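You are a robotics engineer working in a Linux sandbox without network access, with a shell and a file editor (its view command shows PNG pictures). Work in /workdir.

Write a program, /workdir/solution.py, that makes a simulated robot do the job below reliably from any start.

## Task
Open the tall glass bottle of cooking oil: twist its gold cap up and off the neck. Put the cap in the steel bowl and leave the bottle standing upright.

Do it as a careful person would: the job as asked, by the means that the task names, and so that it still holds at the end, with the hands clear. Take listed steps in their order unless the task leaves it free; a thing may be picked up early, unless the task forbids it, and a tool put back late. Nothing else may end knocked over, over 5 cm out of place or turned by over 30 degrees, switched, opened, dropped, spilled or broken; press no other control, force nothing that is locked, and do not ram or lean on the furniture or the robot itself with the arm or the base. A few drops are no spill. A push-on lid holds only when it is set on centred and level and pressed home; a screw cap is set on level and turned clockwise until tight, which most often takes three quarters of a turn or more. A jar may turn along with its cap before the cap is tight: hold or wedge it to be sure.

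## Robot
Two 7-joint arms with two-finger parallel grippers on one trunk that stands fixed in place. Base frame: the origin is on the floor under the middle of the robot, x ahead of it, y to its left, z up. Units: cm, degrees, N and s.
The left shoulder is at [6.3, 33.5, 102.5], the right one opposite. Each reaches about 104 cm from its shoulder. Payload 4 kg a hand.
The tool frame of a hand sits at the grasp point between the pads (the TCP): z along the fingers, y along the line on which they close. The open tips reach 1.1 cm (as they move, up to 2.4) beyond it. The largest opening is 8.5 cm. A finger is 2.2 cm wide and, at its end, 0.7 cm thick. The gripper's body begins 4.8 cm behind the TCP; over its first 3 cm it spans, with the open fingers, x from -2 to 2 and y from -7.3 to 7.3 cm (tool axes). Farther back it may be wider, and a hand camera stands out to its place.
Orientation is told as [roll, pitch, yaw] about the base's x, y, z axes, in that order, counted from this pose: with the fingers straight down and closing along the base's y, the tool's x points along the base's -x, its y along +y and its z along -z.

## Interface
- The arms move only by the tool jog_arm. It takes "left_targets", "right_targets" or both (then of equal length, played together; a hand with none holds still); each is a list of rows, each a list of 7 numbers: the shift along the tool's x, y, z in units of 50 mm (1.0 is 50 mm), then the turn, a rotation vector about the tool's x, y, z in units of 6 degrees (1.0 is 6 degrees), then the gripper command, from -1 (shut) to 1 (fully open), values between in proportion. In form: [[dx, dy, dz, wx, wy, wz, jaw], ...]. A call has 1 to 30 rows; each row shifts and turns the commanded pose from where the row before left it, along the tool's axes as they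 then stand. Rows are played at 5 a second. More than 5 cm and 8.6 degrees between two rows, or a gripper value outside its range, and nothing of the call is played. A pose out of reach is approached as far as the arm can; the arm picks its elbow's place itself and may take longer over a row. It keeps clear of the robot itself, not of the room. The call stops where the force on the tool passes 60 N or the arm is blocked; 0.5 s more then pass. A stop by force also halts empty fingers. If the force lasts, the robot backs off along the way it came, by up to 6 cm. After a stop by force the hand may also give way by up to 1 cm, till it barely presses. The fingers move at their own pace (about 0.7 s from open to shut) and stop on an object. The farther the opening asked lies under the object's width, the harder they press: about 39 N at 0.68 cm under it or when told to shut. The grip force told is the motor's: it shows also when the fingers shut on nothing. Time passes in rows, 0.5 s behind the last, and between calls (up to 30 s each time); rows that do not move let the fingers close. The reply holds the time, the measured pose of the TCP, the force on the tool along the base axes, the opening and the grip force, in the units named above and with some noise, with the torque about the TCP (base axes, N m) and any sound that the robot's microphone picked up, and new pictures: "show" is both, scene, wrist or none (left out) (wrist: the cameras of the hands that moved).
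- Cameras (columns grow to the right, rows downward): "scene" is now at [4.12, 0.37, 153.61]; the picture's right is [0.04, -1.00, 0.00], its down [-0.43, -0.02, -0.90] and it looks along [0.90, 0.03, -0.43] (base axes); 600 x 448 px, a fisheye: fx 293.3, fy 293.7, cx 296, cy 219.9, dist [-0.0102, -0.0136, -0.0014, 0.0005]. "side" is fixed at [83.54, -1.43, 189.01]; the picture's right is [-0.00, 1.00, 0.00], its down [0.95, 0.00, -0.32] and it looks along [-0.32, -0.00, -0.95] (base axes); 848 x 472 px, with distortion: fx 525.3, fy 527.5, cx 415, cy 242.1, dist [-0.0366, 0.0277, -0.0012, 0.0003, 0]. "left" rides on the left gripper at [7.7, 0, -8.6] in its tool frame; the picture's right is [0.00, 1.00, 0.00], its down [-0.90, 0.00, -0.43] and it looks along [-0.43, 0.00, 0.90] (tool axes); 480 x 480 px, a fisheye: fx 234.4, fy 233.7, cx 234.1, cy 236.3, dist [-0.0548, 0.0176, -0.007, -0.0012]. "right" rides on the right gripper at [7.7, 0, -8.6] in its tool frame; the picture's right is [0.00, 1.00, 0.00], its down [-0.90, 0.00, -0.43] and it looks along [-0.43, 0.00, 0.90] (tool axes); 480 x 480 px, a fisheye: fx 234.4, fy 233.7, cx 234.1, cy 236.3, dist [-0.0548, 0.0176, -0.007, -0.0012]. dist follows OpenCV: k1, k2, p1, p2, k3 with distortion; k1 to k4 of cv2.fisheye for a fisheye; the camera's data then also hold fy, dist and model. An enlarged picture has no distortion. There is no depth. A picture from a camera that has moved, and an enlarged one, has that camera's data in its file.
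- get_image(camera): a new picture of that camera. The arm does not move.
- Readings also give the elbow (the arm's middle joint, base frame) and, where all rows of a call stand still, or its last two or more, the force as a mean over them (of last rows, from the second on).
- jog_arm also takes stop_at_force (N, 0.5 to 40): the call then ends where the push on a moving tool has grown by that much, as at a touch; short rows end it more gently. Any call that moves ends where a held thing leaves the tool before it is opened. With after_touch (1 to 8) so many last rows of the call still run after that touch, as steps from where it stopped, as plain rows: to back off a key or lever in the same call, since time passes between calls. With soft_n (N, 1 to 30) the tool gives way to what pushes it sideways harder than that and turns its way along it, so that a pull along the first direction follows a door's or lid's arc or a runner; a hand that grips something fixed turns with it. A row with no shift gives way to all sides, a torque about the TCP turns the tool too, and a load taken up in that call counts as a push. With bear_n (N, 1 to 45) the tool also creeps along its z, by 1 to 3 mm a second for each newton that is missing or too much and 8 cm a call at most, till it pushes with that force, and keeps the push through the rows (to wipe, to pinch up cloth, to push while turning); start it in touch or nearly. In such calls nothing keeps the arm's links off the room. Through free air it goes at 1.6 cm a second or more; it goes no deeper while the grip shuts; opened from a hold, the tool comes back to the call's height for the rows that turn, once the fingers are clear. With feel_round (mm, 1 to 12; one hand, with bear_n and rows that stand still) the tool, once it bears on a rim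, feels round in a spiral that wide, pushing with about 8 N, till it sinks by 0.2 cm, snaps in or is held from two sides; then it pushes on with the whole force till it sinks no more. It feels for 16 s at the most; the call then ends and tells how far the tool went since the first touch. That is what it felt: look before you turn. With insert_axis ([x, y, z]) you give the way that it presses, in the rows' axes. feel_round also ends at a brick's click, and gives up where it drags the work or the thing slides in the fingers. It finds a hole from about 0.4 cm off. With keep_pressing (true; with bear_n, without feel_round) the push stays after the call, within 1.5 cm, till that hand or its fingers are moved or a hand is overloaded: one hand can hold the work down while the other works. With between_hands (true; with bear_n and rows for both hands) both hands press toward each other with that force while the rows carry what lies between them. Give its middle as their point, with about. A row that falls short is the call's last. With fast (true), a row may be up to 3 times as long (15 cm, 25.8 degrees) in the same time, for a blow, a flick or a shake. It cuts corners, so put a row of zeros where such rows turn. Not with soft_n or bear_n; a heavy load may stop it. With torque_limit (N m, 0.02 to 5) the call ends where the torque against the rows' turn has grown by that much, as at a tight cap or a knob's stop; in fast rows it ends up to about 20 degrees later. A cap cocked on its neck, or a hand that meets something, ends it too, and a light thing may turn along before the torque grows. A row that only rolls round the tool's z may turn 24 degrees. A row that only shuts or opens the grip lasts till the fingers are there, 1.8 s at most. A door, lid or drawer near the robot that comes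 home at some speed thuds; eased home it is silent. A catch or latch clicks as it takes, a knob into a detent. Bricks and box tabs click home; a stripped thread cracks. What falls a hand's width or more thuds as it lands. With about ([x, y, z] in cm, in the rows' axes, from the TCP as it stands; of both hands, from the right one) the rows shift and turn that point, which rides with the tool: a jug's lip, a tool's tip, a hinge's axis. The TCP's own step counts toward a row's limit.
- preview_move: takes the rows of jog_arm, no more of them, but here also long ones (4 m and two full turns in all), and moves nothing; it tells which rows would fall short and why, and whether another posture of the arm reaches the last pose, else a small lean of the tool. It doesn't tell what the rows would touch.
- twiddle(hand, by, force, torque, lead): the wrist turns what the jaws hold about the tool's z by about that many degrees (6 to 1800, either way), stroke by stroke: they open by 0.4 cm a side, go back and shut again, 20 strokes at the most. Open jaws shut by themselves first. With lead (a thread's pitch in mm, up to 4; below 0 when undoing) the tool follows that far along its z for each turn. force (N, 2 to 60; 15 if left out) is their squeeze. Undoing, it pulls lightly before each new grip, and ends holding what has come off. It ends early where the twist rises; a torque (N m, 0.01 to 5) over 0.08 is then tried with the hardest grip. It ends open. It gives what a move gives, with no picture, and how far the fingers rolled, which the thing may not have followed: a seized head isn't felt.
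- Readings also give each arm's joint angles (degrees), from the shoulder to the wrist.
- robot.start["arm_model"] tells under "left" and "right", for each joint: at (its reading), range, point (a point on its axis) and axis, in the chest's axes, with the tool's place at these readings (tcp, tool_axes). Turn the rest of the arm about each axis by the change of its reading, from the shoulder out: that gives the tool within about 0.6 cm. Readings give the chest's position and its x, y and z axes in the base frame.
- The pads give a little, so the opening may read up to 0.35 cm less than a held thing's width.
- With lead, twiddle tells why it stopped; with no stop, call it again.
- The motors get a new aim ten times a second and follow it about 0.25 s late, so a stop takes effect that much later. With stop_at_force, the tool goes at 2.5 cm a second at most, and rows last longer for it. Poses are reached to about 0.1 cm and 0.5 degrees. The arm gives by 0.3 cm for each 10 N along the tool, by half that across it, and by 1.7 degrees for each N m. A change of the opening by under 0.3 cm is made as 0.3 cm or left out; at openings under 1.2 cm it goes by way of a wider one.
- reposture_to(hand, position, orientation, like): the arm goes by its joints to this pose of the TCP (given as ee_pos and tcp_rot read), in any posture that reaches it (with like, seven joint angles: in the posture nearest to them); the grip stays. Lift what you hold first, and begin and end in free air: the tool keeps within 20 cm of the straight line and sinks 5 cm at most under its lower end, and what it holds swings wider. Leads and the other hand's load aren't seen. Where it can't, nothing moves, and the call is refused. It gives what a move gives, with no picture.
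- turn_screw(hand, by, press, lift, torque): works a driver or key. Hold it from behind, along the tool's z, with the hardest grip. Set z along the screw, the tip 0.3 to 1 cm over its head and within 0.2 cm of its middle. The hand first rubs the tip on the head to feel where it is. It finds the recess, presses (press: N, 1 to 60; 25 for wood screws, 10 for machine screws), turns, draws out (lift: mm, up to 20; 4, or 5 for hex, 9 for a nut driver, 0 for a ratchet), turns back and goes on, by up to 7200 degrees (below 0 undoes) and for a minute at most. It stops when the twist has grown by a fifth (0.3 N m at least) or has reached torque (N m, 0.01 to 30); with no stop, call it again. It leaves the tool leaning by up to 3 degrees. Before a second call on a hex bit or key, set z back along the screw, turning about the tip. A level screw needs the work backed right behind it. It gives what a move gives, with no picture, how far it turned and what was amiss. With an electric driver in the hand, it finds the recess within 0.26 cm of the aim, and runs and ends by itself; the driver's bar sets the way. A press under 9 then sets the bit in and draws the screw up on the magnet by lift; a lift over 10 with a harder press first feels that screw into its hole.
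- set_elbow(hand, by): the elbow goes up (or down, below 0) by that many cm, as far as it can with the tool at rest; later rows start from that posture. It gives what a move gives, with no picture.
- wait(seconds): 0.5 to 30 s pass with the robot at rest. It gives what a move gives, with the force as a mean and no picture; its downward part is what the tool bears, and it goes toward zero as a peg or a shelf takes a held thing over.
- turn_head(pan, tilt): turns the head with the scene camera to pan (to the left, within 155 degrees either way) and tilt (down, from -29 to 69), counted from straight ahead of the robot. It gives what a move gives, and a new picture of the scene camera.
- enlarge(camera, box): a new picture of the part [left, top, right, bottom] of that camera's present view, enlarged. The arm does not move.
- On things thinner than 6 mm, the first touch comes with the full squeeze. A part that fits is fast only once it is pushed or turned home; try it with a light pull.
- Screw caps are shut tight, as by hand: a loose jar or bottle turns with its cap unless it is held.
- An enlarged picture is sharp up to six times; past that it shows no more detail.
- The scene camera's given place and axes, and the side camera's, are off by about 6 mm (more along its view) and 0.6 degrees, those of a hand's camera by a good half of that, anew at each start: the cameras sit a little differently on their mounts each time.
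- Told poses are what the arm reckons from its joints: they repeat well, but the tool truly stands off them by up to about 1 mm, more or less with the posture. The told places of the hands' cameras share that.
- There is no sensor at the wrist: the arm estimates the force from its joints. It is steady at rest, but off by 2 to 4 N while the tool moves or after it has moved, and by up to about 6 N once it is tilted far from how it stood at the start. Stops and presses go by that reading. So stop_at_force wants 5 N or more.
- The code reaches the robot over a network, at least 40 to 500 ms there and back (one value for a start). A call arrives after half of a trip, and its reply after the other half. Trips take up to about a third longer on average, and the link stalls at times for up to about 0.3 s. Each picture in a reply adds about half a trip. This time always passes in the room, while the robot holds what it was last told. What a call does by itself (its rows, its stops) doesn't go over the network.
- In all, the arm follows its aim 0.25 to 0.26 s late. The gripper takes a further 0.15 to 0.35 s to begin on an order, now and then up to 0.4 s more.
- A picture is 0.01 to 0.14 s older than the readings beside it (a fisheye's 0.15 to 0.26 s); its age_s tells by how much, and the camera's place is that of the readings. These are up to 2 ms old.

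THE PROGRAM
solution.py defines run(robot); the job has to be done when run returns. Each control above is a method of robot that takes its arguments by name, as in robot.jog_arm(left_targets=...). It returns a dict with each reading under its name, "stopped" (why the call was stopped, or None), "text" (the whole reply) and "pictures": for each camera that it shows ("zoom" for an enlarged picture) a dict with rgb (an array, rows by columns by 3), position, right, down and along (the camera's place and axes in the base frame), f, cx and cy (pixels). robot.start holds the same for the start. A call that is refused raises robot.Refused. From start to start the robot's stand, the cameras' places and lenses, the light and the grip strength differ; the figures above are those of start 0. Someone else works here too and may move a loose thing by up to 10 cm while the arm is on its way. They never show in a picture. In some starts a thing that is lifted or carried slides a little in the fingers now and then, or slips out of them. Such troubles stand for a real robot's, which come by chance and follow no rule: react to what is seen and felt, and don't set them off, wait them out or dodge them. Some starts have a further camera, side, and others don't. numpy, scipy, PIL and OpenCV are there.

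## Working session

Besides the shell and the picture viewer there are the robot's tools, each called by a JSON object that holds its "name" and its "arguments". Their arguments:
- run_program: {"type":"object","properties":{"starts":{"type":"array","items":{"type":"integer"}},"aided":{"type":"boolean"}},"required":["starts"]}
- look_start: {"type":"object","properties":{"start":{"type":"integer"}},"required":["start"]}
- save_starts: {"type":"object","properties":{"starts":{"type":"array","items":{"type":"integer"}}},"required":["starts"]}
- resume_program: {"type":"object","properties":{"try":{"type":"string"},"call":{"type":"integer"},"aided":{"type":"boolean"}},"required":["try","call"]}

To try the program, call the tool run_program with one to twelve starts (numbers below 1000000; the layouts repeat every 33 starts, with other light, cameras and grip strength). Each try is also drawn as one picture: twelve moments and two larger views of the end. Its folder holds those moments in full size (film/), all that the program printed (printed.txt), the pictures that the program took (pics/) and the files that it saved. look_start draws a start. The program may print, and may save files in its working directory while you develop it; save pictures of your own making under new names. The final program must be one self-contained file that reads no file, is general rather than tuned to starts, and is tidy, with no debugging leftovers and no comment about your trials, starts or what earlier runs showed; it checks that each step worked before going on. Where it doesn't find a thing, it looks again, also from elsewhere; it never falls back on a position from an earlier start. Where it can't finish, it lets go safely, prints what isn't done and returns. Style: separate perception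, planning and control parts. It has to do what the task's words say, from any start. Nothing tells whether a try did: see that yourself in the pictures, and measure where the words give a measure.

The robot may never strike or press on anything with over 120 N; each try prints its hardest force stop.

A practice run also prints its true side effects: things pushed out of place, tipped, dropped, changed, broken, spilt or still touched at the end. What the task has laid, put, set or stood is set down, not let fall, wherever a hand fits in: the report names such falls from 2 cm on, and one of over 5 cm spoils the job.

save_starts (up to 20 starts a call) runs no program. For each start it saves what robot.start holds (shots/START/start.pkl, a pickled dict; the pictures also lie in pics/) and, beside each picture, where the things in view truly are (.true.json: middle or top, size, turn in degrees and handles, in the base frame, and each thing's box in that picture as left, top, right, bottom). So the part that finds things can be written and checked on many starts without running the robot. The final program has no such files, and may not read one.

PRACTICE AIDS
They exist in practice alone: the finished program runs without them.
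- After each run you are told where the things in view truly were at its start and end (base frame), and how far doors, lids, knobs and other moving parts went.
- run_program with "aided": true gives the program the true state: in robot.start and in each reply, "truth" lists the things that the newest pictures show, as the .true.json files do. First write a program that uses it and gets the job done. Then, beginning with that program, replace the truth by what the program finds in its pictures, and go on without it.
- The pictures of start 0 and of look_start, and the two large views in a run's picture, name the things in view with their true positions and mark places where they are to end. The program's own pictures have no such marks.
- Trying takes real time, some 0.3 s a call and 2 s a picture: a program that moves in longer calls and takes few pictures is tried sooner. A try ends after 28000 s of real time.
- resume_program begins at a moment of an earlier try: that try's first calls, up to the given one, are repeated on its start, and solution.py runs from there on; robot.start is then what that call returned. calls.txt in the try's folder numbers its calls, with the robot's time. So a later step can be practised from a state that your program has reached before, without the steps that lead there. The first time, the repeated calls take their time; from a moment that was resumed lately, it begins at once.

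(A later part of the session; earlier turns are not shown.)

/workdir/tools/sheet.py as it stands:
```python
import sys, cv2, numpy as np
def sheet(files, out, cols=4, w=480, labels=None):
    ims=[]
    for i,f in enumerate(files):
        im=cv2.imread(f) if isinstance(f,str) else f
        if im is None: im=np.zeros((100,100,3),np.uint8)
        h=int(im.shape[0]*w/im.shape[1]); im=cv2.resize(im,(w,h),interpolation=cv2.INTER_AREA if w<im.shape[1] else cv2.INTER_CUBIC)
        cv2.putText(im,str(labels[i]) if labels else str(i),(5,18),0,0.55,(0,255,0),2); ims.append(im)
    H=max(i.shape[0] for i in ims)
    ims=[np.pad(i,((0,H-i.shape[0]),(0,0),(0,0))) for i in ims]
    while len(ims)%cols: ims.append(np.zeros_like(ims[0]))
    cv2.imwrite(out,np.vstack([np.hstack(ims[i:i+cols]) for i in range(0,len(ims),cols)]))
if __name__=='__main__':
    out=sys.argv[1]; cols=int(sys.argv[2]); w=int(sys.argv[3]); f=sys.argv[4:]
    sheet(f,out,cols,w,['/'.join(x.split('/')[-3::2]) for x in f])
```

```bash
cd /workdir && python3 -c "
import json,glob,os,pickle
for i in sorted(int(x) for x in os.listdir('shots')):
    s=pickle.load(open(f'shots/{i}/start.pkl','rb'))
    t=json.load(open(f'shots/{i}/pics/000_scene.true.json'))['things']
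    print(i,i%33, list(s['pictures']), [(x['name'][:6],x['centre'],x['yaw']) for x in t], s['head pan, tilt'], s['chest position'], s['left_ee_pos'], s['right_ee_pos'],s['pictures']['scene']['f'],s['pictures']['left']['f'],s['pictures']['left']['rgb'].shape)
"
python3 -c "
import cv2,numpy as np
ims=[]
for i,b in ((0,(280,215,400,345)),(5,(290,95,410,225)),(16,(290,260,410,390))):
    im=cv2.imread(f'/workdir/shots/{i}/pics/000_scene.png')[b[1]:b[3],b[0]:b[2]]
    ims.append(cv2.resize(im,None,fx=5,fy=5,interpolation=cv2.INTER_CUBIC))
cv2.imwrite('/workdir/viz/a.png',np.hstack(ims))
"
```

```text
0 0 ['scene', 'right', 'left', 'side'] [('canola', [81.0, -5.0, 99.4], 180.0)] [2.2, 25.4] [0.0, 0.0, 102.49] [34.64, 14.72, 124.9] [34.23, -15.56, 124.86] 293.3 234.4 (480, 480, 3)
1 1 ['scene', 'right', 'left', 'side'] [('canola', [86.0, 0.0, 99.4], 180.0)] [14.3, 52.8] [0.0, 0.01, 102.48] [33.32, 17.47, 124.89] [35.22, -13.27, 124.89] 293.3 234.4 (480, 480, 3)
2 2 ['scene', 'right', 'left', 'side'] [('canola', [81.0, 0.0, 99.4], 180.0)] [-8.0, 51.9] [0.0, -0.01, 102.49] [33.67, 16.79, 124.89] [34.66, -14.67, 124.92] 293.3 234.4 (480, 480, 3)
3 3 ['scene', 'right', 'left', 'side'] [('canola', [81.0, -5.0, 99.4], 180.0)] [-10.4, 31.7] [-0.0, 0.01, 102.49] [35.52, 12.19, 124.97] [34.5, -14.94, 124.91] 293.3 234.4 (480, 480, 3)
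4 4 ['scene', 'right', 'left', 'side'] [('canola', [86.0, 0.0, 99.4], 180.0)] [-20.4, 30.3] [-0.0, 0.02, 102.48] [33.08, 17.88, 124.89] [35.19, -13.24, 124.9] 293.3 234.4 (480, 480, 3)
5 5 ['scene', 'right', 'left', 'side'] [('canola', [81.0, 0.0, 99.4], 180.0)] [6.5, 45.9] [0.01, 0.0, 102.47] [35.7, 11.83, 124.88] [35.55, -12.27, 124.82] 293.3 234.4 (480, 480, 3)
6 6 ['scene', 'right', 'left', 'side'] [('canola', [81.0, -5.0, 99.4], 180.0)] [-6.7, 37.8] [-0.0, -0.01, 102.49] [36.44, 9.44, 124.94] [32.22, -19.42, 124.91] 293.3 234.4 (480, 480, 3)
7 7 ['scene', 'right', 'left', 'side'] [('canola', [86.0, 0.0, 99.4], 180.0)] [3.0, 18.2] [-0.0, -0.0, 102.48] [35.73, 11.77, 124.95] [34.77, -14.39, 124.94] 293.3 234.4 (480, 480, 3)
8 8 ['scene', 'right', 'left', 'side'] [('canola', [81.0, 0.0, 99.4], 180.0)] [9.6, 12.3] [0.01, -0.01, 102.49] [35.75, 11.68, 124.91] [35.24, -13.16, 124.9] 293.3 234.4 (480, 480, 3)
9 9 ['scene', 'right', 'left', 'side'] [('canola', [81.0, -5.0, 99.4], 180.0)] [-21.1, 28.1] [-0.0, -0.0, 102.47] [36.43, 9.41, 124.89] [33.9, -16.28, 124.87] 293.3 234.4 (480, 480, 3)
10 10 ['scene', 'right', 'left', 'side'] [('canola', [86.0, 0.0, 99.4], 180.0)] [-12.2, 16.9] [-0.0, -0.01, 102.47] [34.7, 14.43, 124.86] [35.26, -13.22, 124.94] 293.3 234.4 (480, 480, 3)
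11 11 ['scene', 'right', 'left', 'side'] [('canola', [81.0, 0.0, 99.4], 180.0)] [20.7, 18.6] [0.0, 0.0, 102.48] [34.11, 15.96, 124.85] [34.93, -13.95, 124.89] 293.3 234.4 (480, 480, 3)
12 12 ['scene', 'right', 'left', 'side'] [('canola', [81.0, -5.0, 99.4], 180.0)] [-20.3, 27.9] [0.0, 0.0, 102.5] [35.61, 12.11, 124.9] [33.58, -16.94, 124.92] 293.3 234.4 (480, 480, 3)
13 13 ['scene', 'right', 'left', 'side'] [('canola', [86.0, 0.0, 99.4], 180.0)] [-2.4, 45.5] [-0.0, -0.01, 102.47] [34.27, 15.43, 124.91] [35.57, -12.31, 124.9] 293.3 234.4 (480, 480, 3)
14 14 ['scene', 'right', 'left', 'side'] [('canola', [81.0, 0.0, 99.4], 180.0)] [-8.0, 39.6] [-0.0, -0.01, 102.5] [35.93, 11.14, 124.93] [33.48, -17.21, 124.91] 293.3 234.4 (480, 480, 3)
15 15 ['scene', 'right', 'left', 'side'] [('canola', [81.0, -5.0, 99.4], 180.0)] [17.8, 28.6] [-0.0, -0.01, 102.47] [36.3, 9.76, 124.89] [32.64, -18.69, 127.94] 293.3 234.4 (480, 480, 3)
16 16 ['scene', 'right', 'left', 'side'] [('canola', [86.0, 0.0, 99.4], 180.0)] [5.0, 15.3] [-0.0, -0.01, 102.48] [35.57, 12.31, 124.91] [35.45, -12.5, 124.85] 293.3 234.4 (480, 480, 3)
17 17 ['scene', 'right', 'left', 'side'] [('canola', [81.0, 0.0, 99.4], 180.0)] [1.4, 48.2] [0.0, 0.02, 102.49] [34.32, 15.48, 124.87] [34.99, -13.9, 124.9] 293.3 234.4 (480, 480, 3)
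18 18 ['scene', 'right', 'left', 'side'] [('canola', [86.0, 0.0, 99.4], 180.0)] [-14.3, 50.1] [0.02, -0.01, 102.47] [35.09, 13.6, 127.06] [34.08, -15.93, 124.88] 293.3 234.4 (480, 480, 3)
19 19 ['scene', 'right', 'left', 'side'] [('canola', [81.0, 0.0, 99.4], 180.0)] [0.3, 21.4] [0.0, 0.0, 102.49] [35.19, 13.37, 124.91] [33.16, -17.77, 124.89] 293.3 234.4 (480, 480, 3)
20 20 ['scene', 'right', 'left', 'side'] [('canola', [86.0, 0.0, 99.4], 180.0)] [26.0, 37.4] [-0.02, -0.01, 102.49] [33.06, 17.91, 127.97] [35.75, -11.73, 124.91] 293.3 234.4 (480, 480, 3)
21 21 ['scene', 'right', 'left', 'side'] [('canola', [81.0, 0.0, 99.4], 180.0)] [-7.4, 12.2] [0.01, 0.01, 102.48] [34.99, 13.79, 124.89] [35.67, -11.92, 124.85] 293.3 234.4 (480, 480, 3)
22 22 ['scene', 'right', 'left', 'side'] [('canola', [86.0, 0.0, 99.4], 180.0)] [12.5, 49.8] [0.01, 0.0, 102.49] [34.16, 15.79, 124.94] [35.85, -11.37, 124.91] 293.3 234.4 (480, 480, 3)
23 23 ['scene', 'right', 'left', 'side'] [('canola', [81.0, 0.0, 99.4], 180.0)] [-0.2, 16.0] [-0.01, 0.01, 102.48] [34.07, 15.95, 124.92] [33.49, -17.08, 124.91] 293.3 234.4 (480, 480, 3)
24 24 ['scene', 'right', 'left', 'side'] [('canola', [86.0, 0.0, 99.4], 180.0)] [20.5, 23.3] [-0.0, 0.0, 102.47] [35.17, 13.48, 124.93] [33.38, -17.37, 127.21] 293.3 234.4 (480, 480, 3)
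25 25 ['scene', 'right', 'left', 'side'] [('canola', [81.0, 0.0, 99.4], 180.0)] [-15.1, 29.3] [0.01, -0.0, 102.48] [35.56, 12.34, 124.91] [34.05, -15.92, 124.89] 293.3 234.4 (480, 480, 3)
26 26 ['scene', 'right', 'left', 'side'] [('canola', [81.0, 0.0, 99.4], 180.0)] [-7.9, 41.2] [-0.0, 0.01, 102.48] [34.09, 15.88, 124.89] [34.19, -15.74, 124.84] 293.3 234.4 (480, 480, 3)
27 27 ['scene', 'right', 'left', 'side'] [('canola', [81.0, 0.0, 99.4], 180.0)] [16.9, 44.5] [0.01, -0.01, 102.45] [35.1, 13.45, 124.93] [33.29, -17.53, 124.88] 293.3 234.4 (480, 480, 3)
28 28 ['scene', 'right', 'left', 'side'] [('canola', [81.0, 0.0, 99.4], 180.0)] [26.8, 48.6] [0.02, -0.02, 102.47] [34.61, 14.78, 124.94] [34.33, -15.44, 124.89] 293.3 234.4 (480, 480, 3)
29 29 ['scene', 'right', 'left', 'side'] [('canola', [81.0, 0.0, 99.4], 180.0)] [-14.3, 39.8] [-0.0, 0.0, 102.47] [35.46, 12.55, 127.41] [35.49, -12.53, 124.92] 293.3 234.4 (480, 480, 3)
30 30 ['scene', 'right', 'left', 'side'] [('canola', [81.0, 0.0, 99.4], 180.0)] [11.8, 22.9] [-0.01, 0.0, 102.5] [35.81, 11.56, 124.91] [34.52, -14.94, 124.91] 293.3 234.4 (480, 480, 3)
31 31 ['scene', 'right', 'left', 'side'] [('canola', [81.0, 0.0, 99.4], 180.0)] [-17.2, 42.1] [-0.01, 0.0, 102.47] [34.0, 16.1, 124.92] [33.14, -17.85, 124.91] 293.3 234.4 (480, 480, 3)
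32 32 ['scene', 'right', 'left', 'side'] [('canola', [81.0, 0.0, 99.4], 180.0)] [24.5, 57.5] [-0.02, -0.01, 102.47] [33.72, 16.57, 124.91] [34.09, -16.04, 124.88] 293.3 234.4 (480, 480, 3)
33 0 ['scene', 'right', 'left', 'side'] [('canola', [81.0, -5.0, 99.4], 180.0)] [-26.2, 13.9] [0.01, -0.0, 102.46] [35.07, 13.54, 124.9] [34.85, -14.33, 124.92] 293.3 234.4 (480, 480, 3)
34 1 ['scene', 'right', 'left', 'side'] [('canola', [86.0, 0.0, 99.4], 180.0)] [22.7, 31.7] [-0.0, -0.01, 102.47] [33.27, 17.46, 124.92] [34.6, -14.75, 124.89] 293.3 234.4 (480, 480, 3)
35 2 ['scene', 'right', 'left', 'side'] [('canola', [81.0, 0.0, 99.4], 180.0)] [-21.1, 17.1] [0.01, -0.0, 102.47] [35.84, 11.49, 124.95] [33.58, -17.04, 124.9] 293.3 234.4 (480, 480, 3)
1000 10 ['scene', 'right', 'left', 'side'] [('canola', [86.0, 0.0, 99.4], 180.0)] [0.6, 27.4] [0.0, 0.0, 102.48] [33.04, 17.89, 124.91] [35.14, -13.4, 124.92] 293.3 234.4 (480, 480, 3)
5001 18 ['scene', 'right', 'left', 'side'] [('canola', [86.0, 0.0, 99.4], 180.0)] [19.7, 15.2] [0.0, 0.01, 102.47] [35.42, 12.62, 124.89] [33.98, -16.11, 124.9] 293.3 234.4 (480, 480, 3)
77777 29 ['scene', 'right', 'left', 'side'] [('canola', [81.0, 0.0, 99.4], 180.0)] [-6.2, 43.9] [0.01, -0.01, 102.49] [34.81, 14.26, 124.84] [33.49, -17.14, 124.89] 293.3 234.4 (480, 480, 3)
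123456 3 ['scene', 'right', 'left', 'side'] [('canola', [81.0, -5.0, 99.4], 180.0)] [-17.4, 47.6] [-0.01, 0.0, 102.48] [36.07, 10.62, 124.92] [32.11, -19.52, 124.89] 293.3 234.4 (480, 480, 3)
```

View /workdir/viz/a.png

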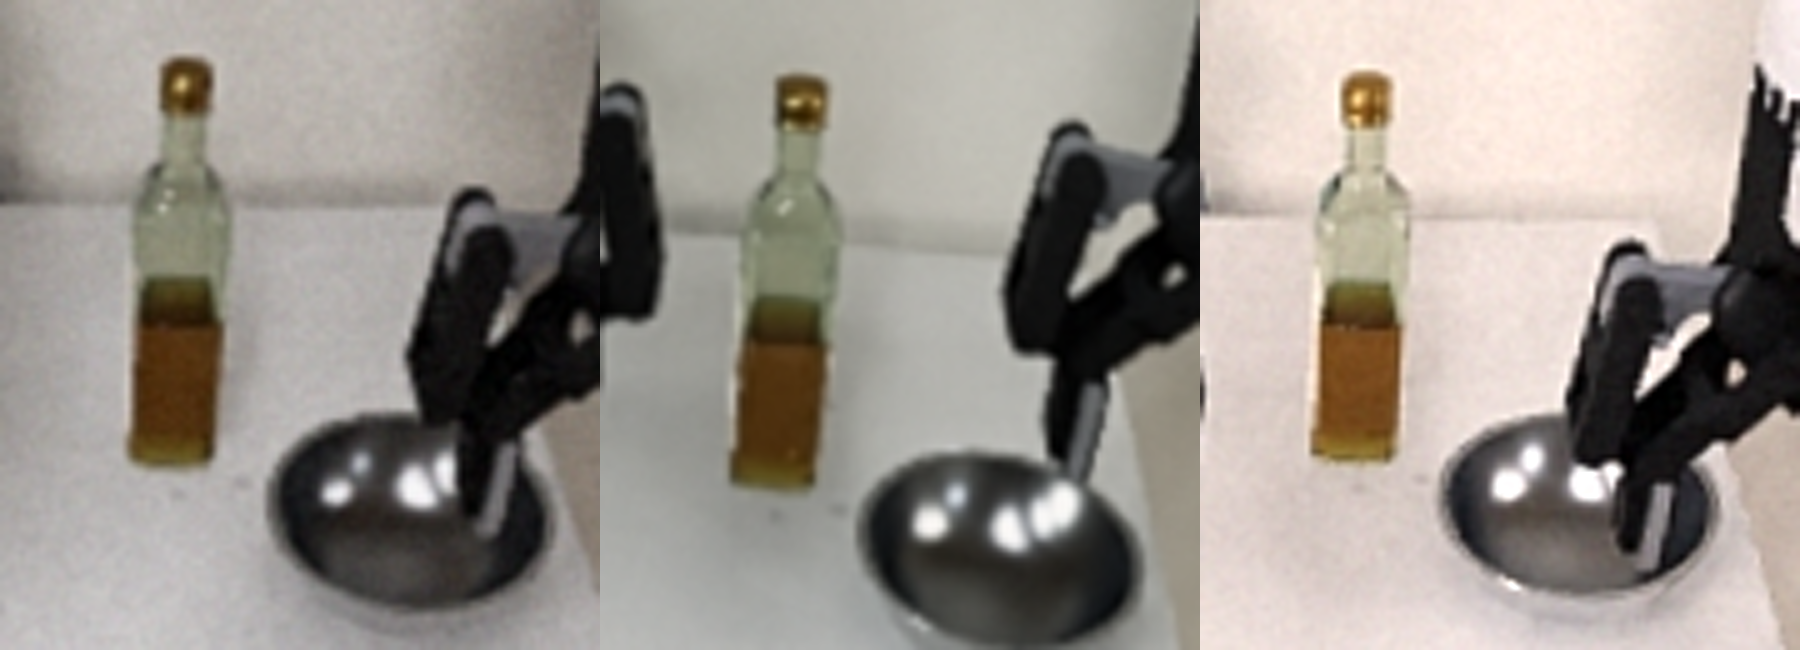

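```bash
cd /workdir && cat > tools/kin.py <<'E'
import numpy as np, pickle, cv2
from scipy.spatial.transform import Rotation as Rot
from scipy.optimize import least_squares
S=pickle.load(open('/workdir/shots/0/start.pkl','rb'))
def fk(hand,q,S=S):
    m=S['arm_model'][hand]; R=np.eye(3); t=np.zeros(3); pts=[]
    for at,p,a,qq in zip(m['at'],m['point'],m['axis'],q):
        p=np.array(p);a=np.array(a)/np.linalg.norm(a)
        pts.append(R@p+t)
        Rj=Rot.from_rotvec(a*np.radians(qq-at)).as_matrix()
        t=R@(p-Rj@p)+t; R=R@Rj
    c=np.array(S['chest position'])
    return R@np.array(m['tcp'])+t+c, R@np.array(m['tool_axes']).T, np.array(pts)+c
def frame(yaw,pitch,up=True):
    y,p=np.radians([yaw,pitch]); z=np.array([np.cos(p)*np.cos(y),np.cos(p)*np.sin(y),-np.sin(p)])
    x=np.array([np.sin(p)*np.cos(y),np.sin(p)*np.sin(y),np.cos(p)])*(1 if up else -1)
    return np.c_[x,np.cross(z,x),z]
def ik(hand,p,R,q0,elbow=None,w=0.002):
    m=S['arm_model'][hand]; lo,hi=np.array(m['range']).T
    def f(q):
        pp,RR,pts=fk(hand,q)
        r=[pp-p,30*Rot.from_matrix(R.T@RR).as_rotvec(),w*(q-q0)]
        if elbow is not None: r.append([0.05*(pts[3][2]-elbow)])
        return np.concatenate(r)
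    r=least_squares(f,np.clip(q0,lo+1,hi-1),bounds=(lo,hi))
    return r.x,np.linalg.norm(r.fun[:6])
def ray(pic,uv):
    K=np.array([[pic['f'],0,pic['cx']],[0,pic.get('fy',pic['f']),pic['cy']],[0,0,1]])
    uv=np.array(uv,float).reshape(-1,1,2)
    if pic.get('model')=='fisheye': n=cv2.fisheye.undistortPoints(uv,K,np.array(pic['dist']))
    else: n=cv2.undistortPoints(uv,K,np.array(pic.get('dist',[0,0,0,0.])))
    n=n.reshape(-1,2); d=n[:,:1]*np.array(pic['right'])+n[:,1:]*np.array(pic['down'])+np.array(pic['along'])
    return d/np.linalg.norm(d,axis=1,keepdims=True)
def onz(pic,uv,z):
    d=ray(pic,uv); o=np.array(pic['position']); return o+d*((z-o[2])/d[:,2:])
E
python3 - <<'E'
import sys; sys.path.insert(0,'/workdir/tools')
from kin import *
np.set_printoptions(precision=1,suppress=True,linewidth=150)
side=S['pictures']['side']
print('washer front',onz(side,[(269,281),(561,281)],85))
print('bowl rim',onz(side,[(276,331),(371,331),(324,283),(324,378)],92))
for hand in('left','right'):
    print(fk(hand,S[hand+'_joint angles']))
for cap in ([81,-5,112.5],[86,0,112.5]):
  for pitch in (15,25,35):
    for eb in (115,135):
      q=np.array([30,45,-30,60,0,30,-30.]); out=[]
      for yaw in range(-20,81,20):
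        q,e=ik('right',np.array(cap),frame(yaw,pitch),q,eb); out.append(f'{yaw}:{q[3]:.0f}/{q[4]:.0f}/{q[5]:.0f}'+('X' if e>.2 else ''))
      print(cap,pitch,eb,*out)
  print('top-down error',ik('right',np.array(cap),frame(0,90),q)[1])
E
```

```text
washer front [[ 56.9 -31.4  85. ]
 [ 56.7  28.3  85. ]]
bowl rim [[ 68.2 -27.2  92. ]
 [ 68.1  -9.6  92. ]
 [ 59.  -18.8  92. ]
 [ 76.5 -17.8  92. ]]
(array([ 34.6,  14.7, 124.9]), array([[-1., -0., -0.],
       [-0.,  1.,  0.],
       [ 0.,  0., -1.]]), array([[  6. ,  33. ,  89.6],
       [  6.3,  33.5, 102.5],
       [  8.6,  32.8, 123.4],
       [ 10.3,  31. , 144.3],
       [ 26.4,  20.1, 151.9],
       [ 34.7,  14.8, 155.8],
       [ 34.6,  14.7, 139.1]]))
(array([ 34.2, -15.5, 124.9]), array([[-1., -0., -0.],
       [-0.,  1., -0.],
       [ 0., -0., -1.]]), array([[  6. , -33. ,  89.6],
       [  6.3, -33.5, 102.5],
       [  8.3, -33.1, 123.4],
       [  9.8, -31.5, 144.4],
       [ 25.9, -20.8, 151.9],
       [ 34.3, -15.5, 155.8],
       [ 34.3, -15.5, 139.1]]))
[81, -5, 112.5] 15 115 -20:64/-31/33 0:83/-107/31 20:90/-136/59 40:84/-146/83 60:65/-151/98 80:24/-148/97
[81, -5, 112.5] 15 135 -20:62/81/54 0:81/110/34 20:87/145/24 40:81/175/3 60:63/104/-49 80:24/102/-82
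[81, -5, 112.5] 25 115 -20:56/-49/50 0:75/-95/48 20:81/-123/67 40:75/-137/87 60:57/-148/99 80:2/-164/89
[81, -5, 112.5] 25 135 -20:54/61/54 0:74/61/23 20:79/88/15 40:73/121/-20 60:55/115/-54 80:9/107/-87X
[81, -5, 112.5] 35 115 -20:40/144/98 0:60/136/91 20:66/120/76 40:61/98/64 60:42/74/68 80:2/118/89X
[81, -5, 112.5] 35 135 -20:42/45/61 0:61/47/38 20:67/48/29 40:61/6/31 60:43/-41/58 80:3/-85/90X
top-down error 11.778152246170592
[86, 0, 112.5] 15 115 -20:38/-12/46 0:66/-84/26 20:75/-131/47 40:69/-144/71 60:47/-149/84 80:2/-175/78X
[86, 0, 112.5] 15 135 -20:37/71/57 0:64/92/31 20:72/139/14 40:67/81/-24 60:46/98/-54 80:2/54/-79X
[86, 0, 112.5] 25 115 -20:23/-28/61 0:56/-82/45 20:65/-118/57 40:59/-136/75 60:35/-148/84 80:2/-175/80X
[86, 0, 112.5] 25 135 -20:23/52/63 0:54/57/33 20:63/47/13 40:57/-22/20 60:34/-58/56 80:2/-133/80X
[86, 0, 112.5] 35 115 -20:2/-20/76X 0:40/-87/64 20:50/-114/70 40:44/-135/81 60:5/-161/77 80:2/-175/82X
[86, 0, 112.5] 35 135 -20:3/10/75X 0:38/27/45 20:48/10/32 40:42/-26/41 60:10/-49/71X 80:2/-143/83X
top-down error 15.783657769006032
```

```bash
cd /workdir && cat > tools/base.py <<'E'
import numpy as np, cv2, pickle, os, time
from scipy.spatial.transform import Rotation as Rot
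np.set_printoptions(precision=2,suppress=True,linewidth=150)
R0=np.diag([-1.,1,-1])
def rpy2R(r): return Rot.from_euler('xyz',r,degrees=True).as_matrix()@R0
def R2rpy(R): return Rot.from_matrix(R@R0).as_euler('xyz',degrees=True)
def frame(yaw,pitch,up=True):
    y,p=np.radians([yaw,pitch]); z=np.array([np.cos(p)*np.cos(y),np.cos(p)*np.sin(y),-np.sin(p)])
    x=np.array([np.sin(p)*np.cos(y),np.sin(p)*np.sin(y),np.cos(p)])*(1 if up else -1)
    return np.c_[x,np.cross(z,x),z]
def project(pic,P):
    P=np.atleast_2d(P)-pic['position']; x,y,z=P@pic['right'],P@pic['down'],P@pic['along']
    if pic.get('model')=='fisheye':
        r=np.hypot(x,y)+1e-9; t=np.arctan2(r,z); k=pic['dist']; td=t*(1+k[0]*t**2+k[1]*t**4+k[2]*t**6+k[3]*t**8)
        x,y=x/r*td,y/r*td
    else: x,y=x/z,y/z
    return np.c_[pic['cx']+pic['f']*x,pic['cy']+pic.get('fy',pic['f'])*y]
class B:
    def __init__(s,robot):
        s.r=robot; s.last=dict(robot.start); s.n=0
        s.jaw={h:(1. if robot.start[h+'_width']>8.3 else -1.) for h in('left','right')}
    def pose(s,h): return np.array(s.last[h+'_ee_pos']),rpy2R(s.last[h+'_tcp_rot'])
    def call(s,name,**k):
        o=getattr(s.r,name)(**k); s.last.update(o)
        for c,p in (o.get('pictures') or {}).items():
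            pickle.dump(dict(pic=p,read={a:b for a,b in s.last.items() if a not in('pictures','arm_model')}),open(f'p{s.n:03d}_{c}.pkl','wb')); s.n+=1
        return o
    def show(s,h,tag=''):
        l=s.last; p,R=s.pose(h); z=R[:,2]
        print(f"{tag} t{l['t']} {h[0]} p{p} yaw{np.degrees(np.arctan2(z[1],z[0])):.1f} pit{np.degrees(-np.arcsin(z[2])):.1f} F{l[h+'_contact_force']} M{l[h+'_moment']} w{l[h+'_width']} g{l[h+'_grip_force']} q{np.round(l[h+'_joint angles']).astype(int).tolist()} e{np.round(l[h+'_elbow']).astype(int).tolist()} {l['stopped'] or ''}")
    def rows(s,p0,Ra,poses,jaw,step=3.,ang=7.):
        out=[]
        for p1,Rb in poses:
            w=Rot.from_matrix(Ra.T@Rb).as_rotvec(); n=max(1,int(np.ceil(max(np.linalg.norm(p1-p0)/step,np.degrees(np.linalg.norm(w))/ang))))
            for i in range(n):
                Ri=Ra@Rot.from_rotvec(w*i/n).as_matrix()
                out.append([*(Ri.T@(p1-p0)/n/5),*(np.degrees(w)/n/6),jaw])
            p0,Ra=p1,Rb
        return [[float(v) for v in r] for r in out]
    def move(s,h,poses,jaw=None,step=3.,ang=7.,**k):
        if jaw is not None: s.jaw[h]=jaw
        rows=s.rows(*s.pose(h),poses,s.jaw[h],step,ang)
        for i in range(0,len(rows),30):
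            o=s.call('jog_arm',**{h+'_targets':rows[i:i+30]},**k)
            if o['stopped']: break
        return o
    def grip(s,h,jaw,n=1,**k):
        s.jaw[h]=jaw
        return s.call('jog_arm',**{h+'_targets':[[0,0,0,0,0,0,jaw]]*n},**k)
    def zoom(s,cam,P,half):
        pic=s.call('get_image',camera=cam)['pictures'][cam]
        u,v=project(pic,P)[0]
        return s.call('enlarge',camera=cam,box=[int(u-half),int(v-half),int(u+half),int(v+half)])['pictures']['zoom']
E
cat > exp1.py <<'E'
def run(robot):
    b=B(robot); print(os.getcwd()); print(robot.start['truth'])
    c=np.array([81,-5,99.4]); cap=np.array([81,-5,112.6])
    o=b.call('turn_head',pan=-5,tilt=35); print(o['text']); print(o.keys())
    z=b.zoom('scene',c,50); print({k:(v if k!='rgb' else v.shape) for k,v in z.items()})
    o=b.call('reposture_to',hand='left',position=[58,5,104],orientation=list(R2rpy(frame(0,5))),like=[30,45,0,85,0,-30,-30]); b.show('left','rep'); print(o['text'])
    b.zoom('left',c,130)
    R=frame(20,25)
    o=b.call('reposture_to',hand='right',position=list(cap-14*R[:,2]),orientation=list(R2rpy(R)),like=[-20,70,60,81,-123,67,0]); b.show('right','rep')
    b.zoom('right',cap,45)
    b.call('get_image',camera='scene')
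    b.call('get_image',camera='side')
    p,Ra=b.pose('right')
    rows=b.rows(p,Ra,[(cap,R),(cap,frame(-15,25)),(cap,frame(70,25))],1.)
    print(b.call('preview_move',right_targets=rows)['text'])
E
cat tools/base.py exp1.py > solution.py
```

```text
(no output)
```

{"name": "run_program", "arguments": {"starts": [0], "aided": true}}

```text
start 0: the program ran to its end; ended at 20 s after 12 calls; force stops 0; side effects: none; picture: runs/003_start0/film.png
truly, at the start (base frame, cm): canola oil bottle middle [81.0, -5.0, 99.4], turned 180.0 degrees
truly, at the end (base frame, cm): canola oil bottle middle [81.0, -5.0, 99.4], turned 180.0 degrees; lid middle [81.0, -5.0, 113.1], turned 180.0 degrees; washing machine program dial middle [55.6, -1.5, 77.6], turned to -0.0 degrees (shut 0.0, open 315.0); washing machine soap drawer middle [64.7, 16.5, 77.0], slid to 0.0 (shut 0.0, open 20.0); steel bowl middle [68.0, -19.0, 88.2], turned 180.0 degrees; washing machine power button middle [56.4, -17.0, 76.0], slid to -0.0 (shut 0.0, open 0.2); duster middle [104.8, -8.4, 140.1], its own corners [[112.7, 1.4, 140.1], [97.9, 1.9, 140.1], [97.3, -17.8, 140.2], [112.0, -18.2, 140.3]], 100% lying open
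truly, parts that move: washing machine program dial turns from 0 (shut) to 315 (open) degrees: -0 at the start, -0 to -0 on the way, -0 at the end; washing machine soap drawer slides from 0 (shut) to 200 (open) mm: 0 at the start, 0 to 0 on the way, 0 at the end; washing machine power button slides from 0 (shut) to 2 (open) mm: -0 at the start, -0 to -0 on the way, -0 at the end
/workdir/runs/003_start0
[{'name': 'canola oil bottle', 'centre': [81.0, -5.0, 99.4], 'size': [6.2, 6.2, 28.8], 'yaw': 180.0, 'tilt': 0, 'foot_top_z': [85.0, 113.8]}]
t: 1.3
left_ee_pos: [34.63, 14.73, 124.91]
left_tcp_rot: [0.0, 0.0, 0.0]
left_contact_force: [0.0, 0.1, 0.1]
left_moment: [-0.01, 0.0, -0.01]
left_width: 8.53
left_grip_force: 0.0
left_joint angles: [31.3, 6.5, -1.2, 62.0, 0.1, 111.6, 147.5]
left_elbow: [10.28, 30.99, 144.3]
right_ee_pos: [34.24, -15.54, 124.86]
right_tcp_rot: [0.0, 0.1, 0.0]
right_contact_force: [0.2, -0.4, 0.7]
right_moment: [0.1, 0.06, -0.03]
right_width: 8.53
right_grip_force: 0.2
right_joint angles: [28.8, 5.5, -3.2, 63.2, 0.3, 111.4, 148.2]
right_elbow: [9.79, -31.6, 144.39]
chest position: [0.0, 0.0, 102.49]
chest axes: [[1.0, 0.0, 0.0], [0.0, 1.0, 0.0], [0.0, 0.0, 1.0]]
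head pan, tilt: [-5.0, 35.1]
dict_keys(['stopped', 'text', 't', 'left_ee_pos', 'left_tcp_rot', 'left_contact_force', 'left_moment', 'left_width', 'left_grip_force', 'left_joint angles', 'left_elbow', 'right_ee_pos', 'right_tcp_rot', 'right_contact_force', 'right_moment', 'right_width', 'right_grip_force', 'right_joint angles', 'right_elbow', 'chest position', 'chest axes', 'head pan, tilt', 'truth', 'pictures'])
{'position': array([  3.64,  -0.82, 152.01]), 'right': array([-0.09, -1.  ,  0.  ]), 'down': array([-0.57,  0.05, -0.82]), 'along': array([ 0.82, -0.07, -0.57]), 'f': 1718.3, 'cx': 354.9, 'cy': 329.8, 'age_s': 0.233, 'rgb': (600, 600, 3)}
rep t11.6 l p[ 57.99   5.02 103.98] yaw0.0 pit5.2 F[1.7, -1.5, -4.8] M[0.11, -0.56, 0.28] w8.53 g0.1 q[74, 39, 29, 126, -55, -59, 5] e[14, 8, 135] 
t: 11.6
left_ee_pos: [57.99, 5.02, 103.98]
left_tcp_rot: [-2.9, 84.8, 177.1]
left_contact_force: [1.7, -1.5, -4.8]
left_moment: [0.11, -0.56, 0.28]
left_width: 8.53
left_grip_force: 0.1
left_joint angles: [74.0, 38.6, 29.4, 125.6, -54.9, -59.0, 5.2]
left_elbow: [13.89, 7.69, 135.19]
right_ee_pos: [34.23, -15.55, 124.86]
right_tcp_rot: [0.0, 0.1, 0.0]
right_contact_force: [-1.0, 1.2, 0.4]
right_moment: [-0.15, -0.33, 0.09]
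right_width: 8.53
right_grip_force: 0.0
right_joint angles: [28.8, 5.5, -3.2, 63.2, 0.3, 111.4, 148.2]
right_elbow: [9.72, -31.59, 144.4]
chest position: [0.0, 0.0, 102.49]
chest axes: [[1.0, 0.0, 0.0], [0.0, 1.0, 0.0], [0.0, 0.0, 1.0]]
head pan, tilt: [-5.0, 35.1]
rep t18.5 r p[ 69.07  -9.37 118.49] yaw20.0 pit24.9 F[-1.3, 3.7, 1.3] M[-0.39, 0.27, -0.53] w8.53 g0.0 q[39, 14, 23, 99, -64, 6, 60] e[15, -27, 143] 
every row is in reach
```

```bash
cd /workdir && ls runs/003_start0 runs/003_start0/pics; cat runs/003_start0/calls.txt | cut -c1-200; python3 tools/sheet.py viz/a.png 3 600 runs/003_start0/pics/*zoom*.png $(ls runs/003_start0/pics/*.png | grep -v zoom | tail -4 | sed -n '2,4p')
```

```text
runs/003_start0:
calls.txt
film
film.png
p000_scene.pkl
p001_scene.pkl
p002_zoom.pkl
p003_left.pkl
p004_zoom.pkl
p005_right.pkl
p006_zoom.pkl
p007_scene.pkl
p008_side.pkl
pics
printed.txt
solution.py

runs/003_start0/pics:
000_left.json
000_left.png
000_right.json
000_right.png
000_scene.json
000_scene.png
000_side.json
000_side.png
001_scene.json
001_scene.png
002_scene.json
002_scene.png
003_zoom.json
003_zoom.png
006_left.json
006_left.png
007_zoom.json
007_zoom.png
010_right.json
010_right.png
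011_zoom.json
011_zoom.png
012_scene.json
012_scene.png
013_side.json
013_side.png
1 1.3 s turn_head
2 1.6 s get_image
3 2.0 s enlarge
4 11.6 s reposture_to
5 11.8 s get_image
6 12.2 s enlarge
7 18.5 s reposture_to
8 18.8 s get_image
9 19.1 s enlarge
10 19.5 s get_image
11 19.9 s get_image
12 20.3 s preview_move
```

View /workdir/viz/a.png

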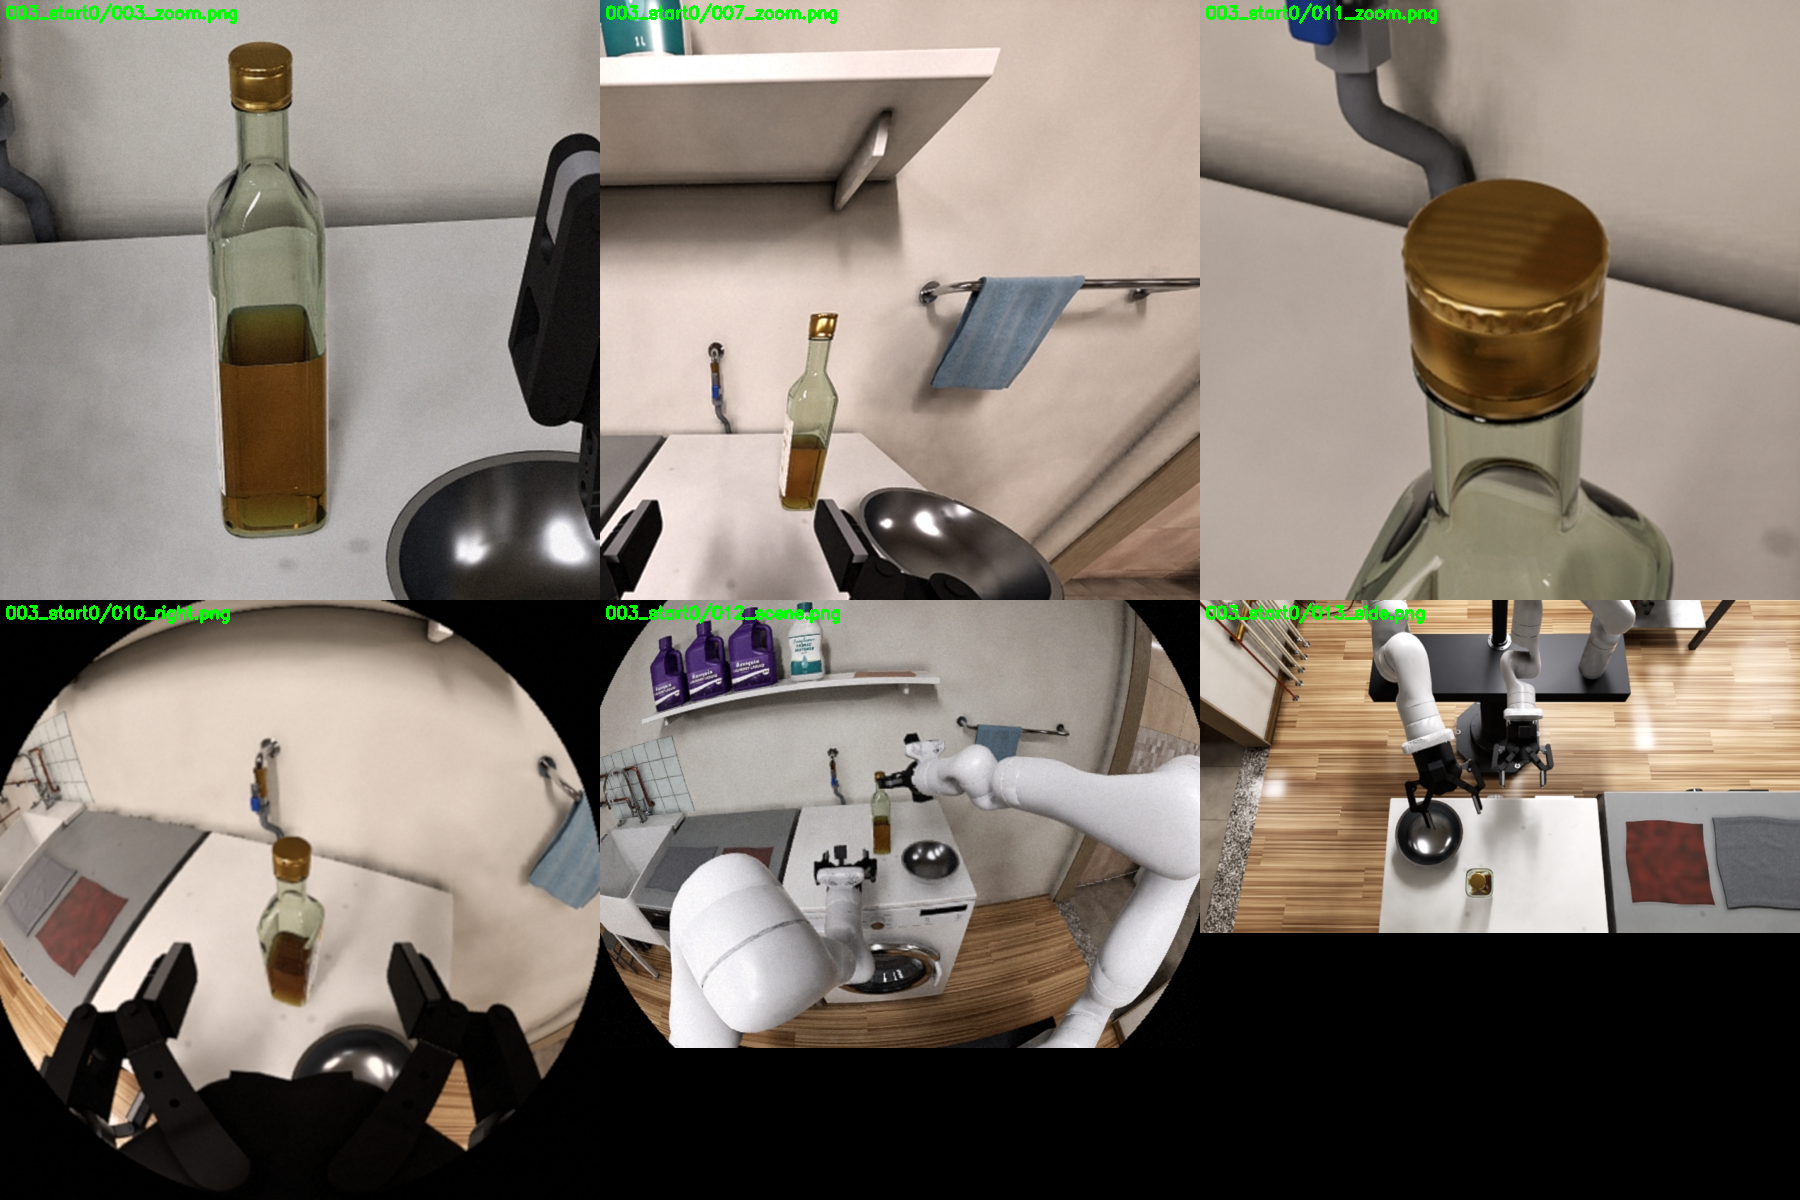

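```bash
cd /workdir && python3 - <<'E'
import sys; sys.path.insert(0,'/workdir/tools')
from base import *
ims=[]
for f in ('p006_zoom','p002_zoom','p004_zoom'):
    p=pickle.load(open(f'runs/003_start0/{f}.pkl','rb'))['pic']; print({k:v for k,v in p.items() if k!='rgb'})
    im=p['rgb'][...,::-1].copy(); a=np.linspace(0,6.28,40)
    for z,r,col in((113.8,1.55,(0,255,0)),(111.4,1.55,(255,0,0))):
        for u,v in project(p,np.c_[81+r*np.cos(a),-5+r*np.sin(a),z+0*a]): im[int(round(v)),int(round(u))]=col
    u,v=project(p,[81,-5,112.6])[0]; h=int(3*p['f']/np.linalg.norm(p['position']-[81,-5,112.6])); u,v=int(u),int(v)
    ims.append(cv2.resize(im[max(v-h,0):v+h,u-h:u+h],(600,600),interpolation=cv2.INTER_NEAREST))
cv2.imwrite('viz/a.png',np.hstack(ims))
E
```

```text
{'position': array([ 64.82, -10.93, 129.06]), 'right': array([ 0.34, -0.94,  0.  ]), 'down': array([-0.72, -0.27, -0.64]), 'along': array([ 0.6 ,  0.22, -0.77]), 'f': 1185.1, 'cx': 245.7, 'cy': 387.6, 'age_s': 0.236}
{'position': array([  3.64,  -0.82, 152.01]), 'right': array([-0.09, -1.  ,  0.  ]), 'down': array([-0.57,  0.05, -0.82]), 'along': array([ 0.82, -0.07, -0.57]), 'f': 1718.3, 'cx': 354.9, 'cy': 329.8, 'age_s': 0.233}
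{'position': array([ 49.99,   4.9 , 112.34]), 'right': array([ 0., -1., -0.]), 'down': array([-0.51,  0.  , -0.86]), 'along': array([ 0.86,  0.  , -0.51]), 'f': 170.8, 'cx': 113.6, 'cy': 366.1, 'age_s': 0.251}
```

View /workdir/viz/a.png

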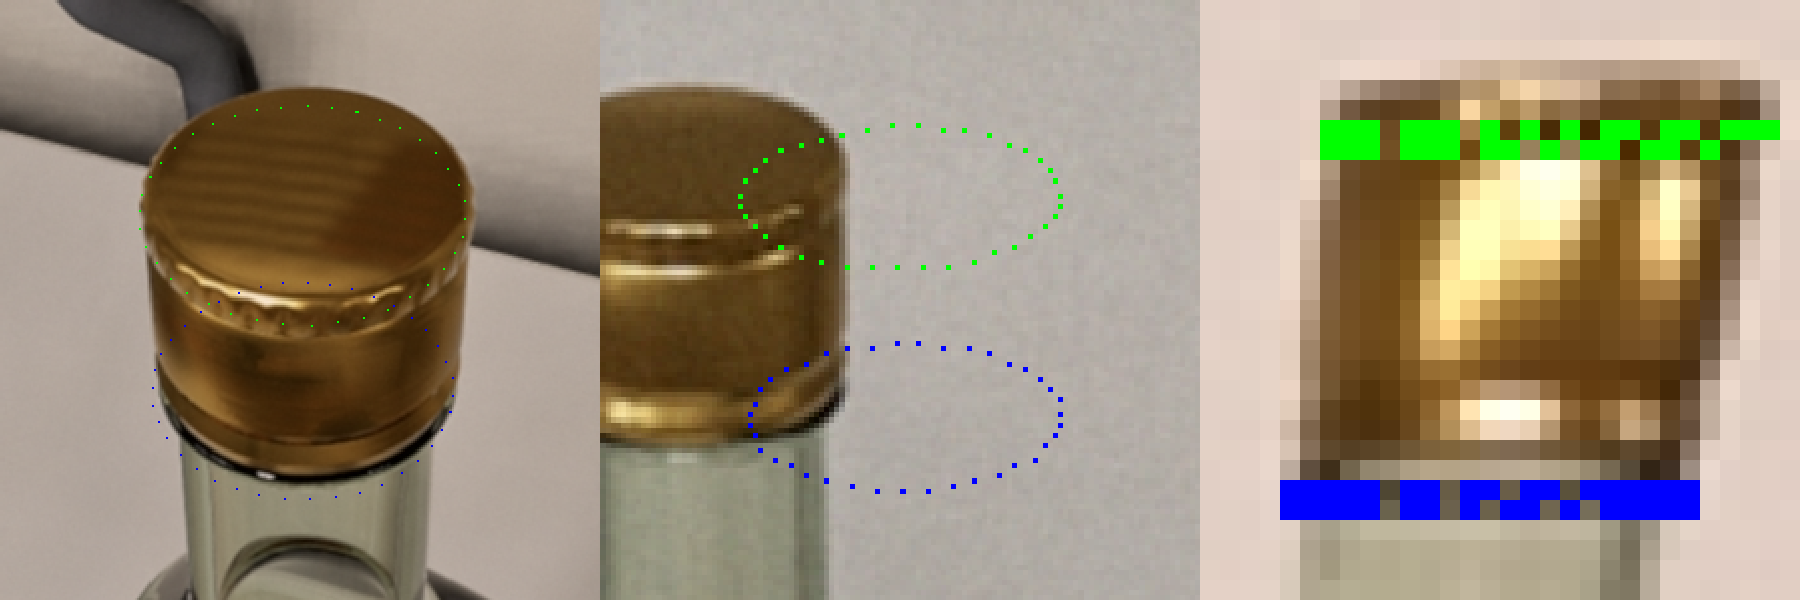

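```bash
cd /workdir && python3 - <<'E'
import sys; sys.path.insert(0,'/workdir/tools')
from kin import *
np.set_printoptions(precision=0,suppress=True,linewidth=150)
cap=np.array([81,-5,113.4]); R=frame(10,25)
for eb in (110,120,130):
    q,e=ik('right',cap-12*R[:,2],R,np.array([10,60,-60,80,-90,50,-30.]),eb); print(q,e,fk('right',q)[2][3])
for eb in (115,125,135):
    q,e=ik('left',np.array([62,-5,98.]),frame(0,3),np.array([30,60,-60,100,60,-60,0.]),eb); print(q,e,fk('left',q)[2][3])
E
```

```text
[  65.   78.  135.   94. -116.   83.   36.] 0.002085889791311957 [ 25.   4. 111.]
[  75.   64.  117.   94. -103.   62.   44.] 0.0019005785223202639 [ 17.   3. 120.]
[ 80.  48.  98.  94. -90.  39.  49.] 0.0027092214133552805 [ 13.  -2. 130.]
[  21.   73.  -62.  103.  -29. -112.   55.] 0.001151788971961461 [ 44.  19. 115.]
[ 34.  59. -34. 104. -47. -95.  35.] 0.0014631699752246212 [ 36.  13. 125.]
[ 55.  52.  -2. 105. -59. -76.  21.] 0.01882730681995825 [ 26.   6. 128.]
```

```bash
cd /workdir && cat >> tools/kin.py <<'E'
def elbow_at(hand,p,R,swivel):
    sh=np.array([6.3,33.5 if hand=='left' else -33.5,102.5]); w=p-30.95*R[:,2]; d=np.linalg.norm(w-sh); u=(w-sh)/d
    a=(42.08**2-31.43**2+d*d)/(2*d); r=np.sqrt(max(42.08**2-a*a,0))
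    up=np.array([0,0,1.])-u[2]*u; up/=np.linalg.norm(up); out=np.cross(up,u)*(1 if hand=='left' else -1)
    s=np.radians(swivel); return sh+a*u+r*(np.cos(s)*up+np.sin(s)*out)
def iks(hand,p,R,q0,swivel):
    m=S['arm_model'][hand]; lo,hi=np.array(m['range']).T; e=elbow_at(hand,p,R,swivel)
    def f(q):
        pp,RR,pts=fk(hand,q)
        return np.concatenate([pp-p,30*Rot.from_matrix(R.T@RR).as_rotvec(),0.05*(pts[3]-e),0.0005*(q-q0)])
    r=least_squares(f,np.clip(q0,lo+1,hi-1),bounds=(lo,hi))
    return r.x,np.linalg.norm(r.fun[:6])
E
python3 - <<'E'
import sys; sys.path.insert(0,'/workdir/tools')
from kin import *
np.set_printoptions(precision=0,suppress=True,linewidth=150)
cap=np.array([81,-5,113.4])
for sw in (30,50,70):
    q=np.array([0,45,30,80,90,50,-30.])
    for yaw in (10,-10,30,60):
        R=frame(yaw,25)
        q,e=iks('right',cap,R,q,sw); print(sw,yaw,q,round(e,2),fk('right',q)[2][3])
for sw in (30,50,70):
    q=np.array([0,45,30,100,-60,-60,0.])
    for x in (58,81):
        q,e=iks('left',np.array([x,-5,98.]),frame(0,3),q,sw); print(sw,x,q,round(e,2),fk('left',q)[2][3])
E
```

```text
30 10 [  3.  41. -44.  76.  97.  36. -82.] 0.0 [ 33. -32. 135.]
30 -10 [ 17.  46. -39.  63.  95.  60. -88.] 0.0 [ 35. -25. 132.]
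30 30 [ -8.  41. -44.  76.  60.  11. -34.] 0.0 [ 33. -38. 135.]
30 60 [-11.  50. -37.  53. -33.  44.  72.] 0.0 [ 37. -40. 130.]
50 10 [ -5.  50. -67.  75. 108.  49. -78.] 0.0 [ 37. -37. 130.]
50 -10 [ 10.  53. -62.  63. 110.  72. -86.] 0.0 [ 39. -28. 128.]
50 30 [-16.  50. -67.  76.  88.  25. -48.] 0.0 [ 36. -43. 130.]
50 60 [-17.  56. -59.  53.  -5.  41.  58.] 0.0 [ 39. -44. 126.]
70 10 [ -8.  60. -85.  75. 119.  62. -71.] 0.0 [ 42. -39. 124.]
70 -10 [  7.  62. -82.  63. 125.  83. -80.] 0.0 [ 43. -29. 123.]
70 30 [-18.  60. -86.  76. 101.  39. -46.] 0.0 [ 40. -46. 124.]
70 60 [-19.  64. -79.  53.  24.  42.  43.] 0.0 [ 41. -46. 122.]
30 58 [  38.   58.  -35.  108.  -51. -100.   32.] 0.0 [ 34.  12. 125.]
30 81 [ 25.  66. -32.  75. -37. -71.  48.] 0.0 [ 41.  17. 120.]
50 58 [  28.   68.  -54.  108.  -39. -113.   45.] 0.0 [ 41.  16. 119.]
50 81 [ 17.  74. -52.  75. -26. -78.  60.] 0.0 [ 45.  22. 115.]
70 58 [  25.   72.  -61.  108.  -33. -117.   51.] 0.04 [ 43.  17. 116.]
70 81 [ 12.  83. -70.  75. -14. -83.  73.] 0.0 [ 47.  25. 108.]
```

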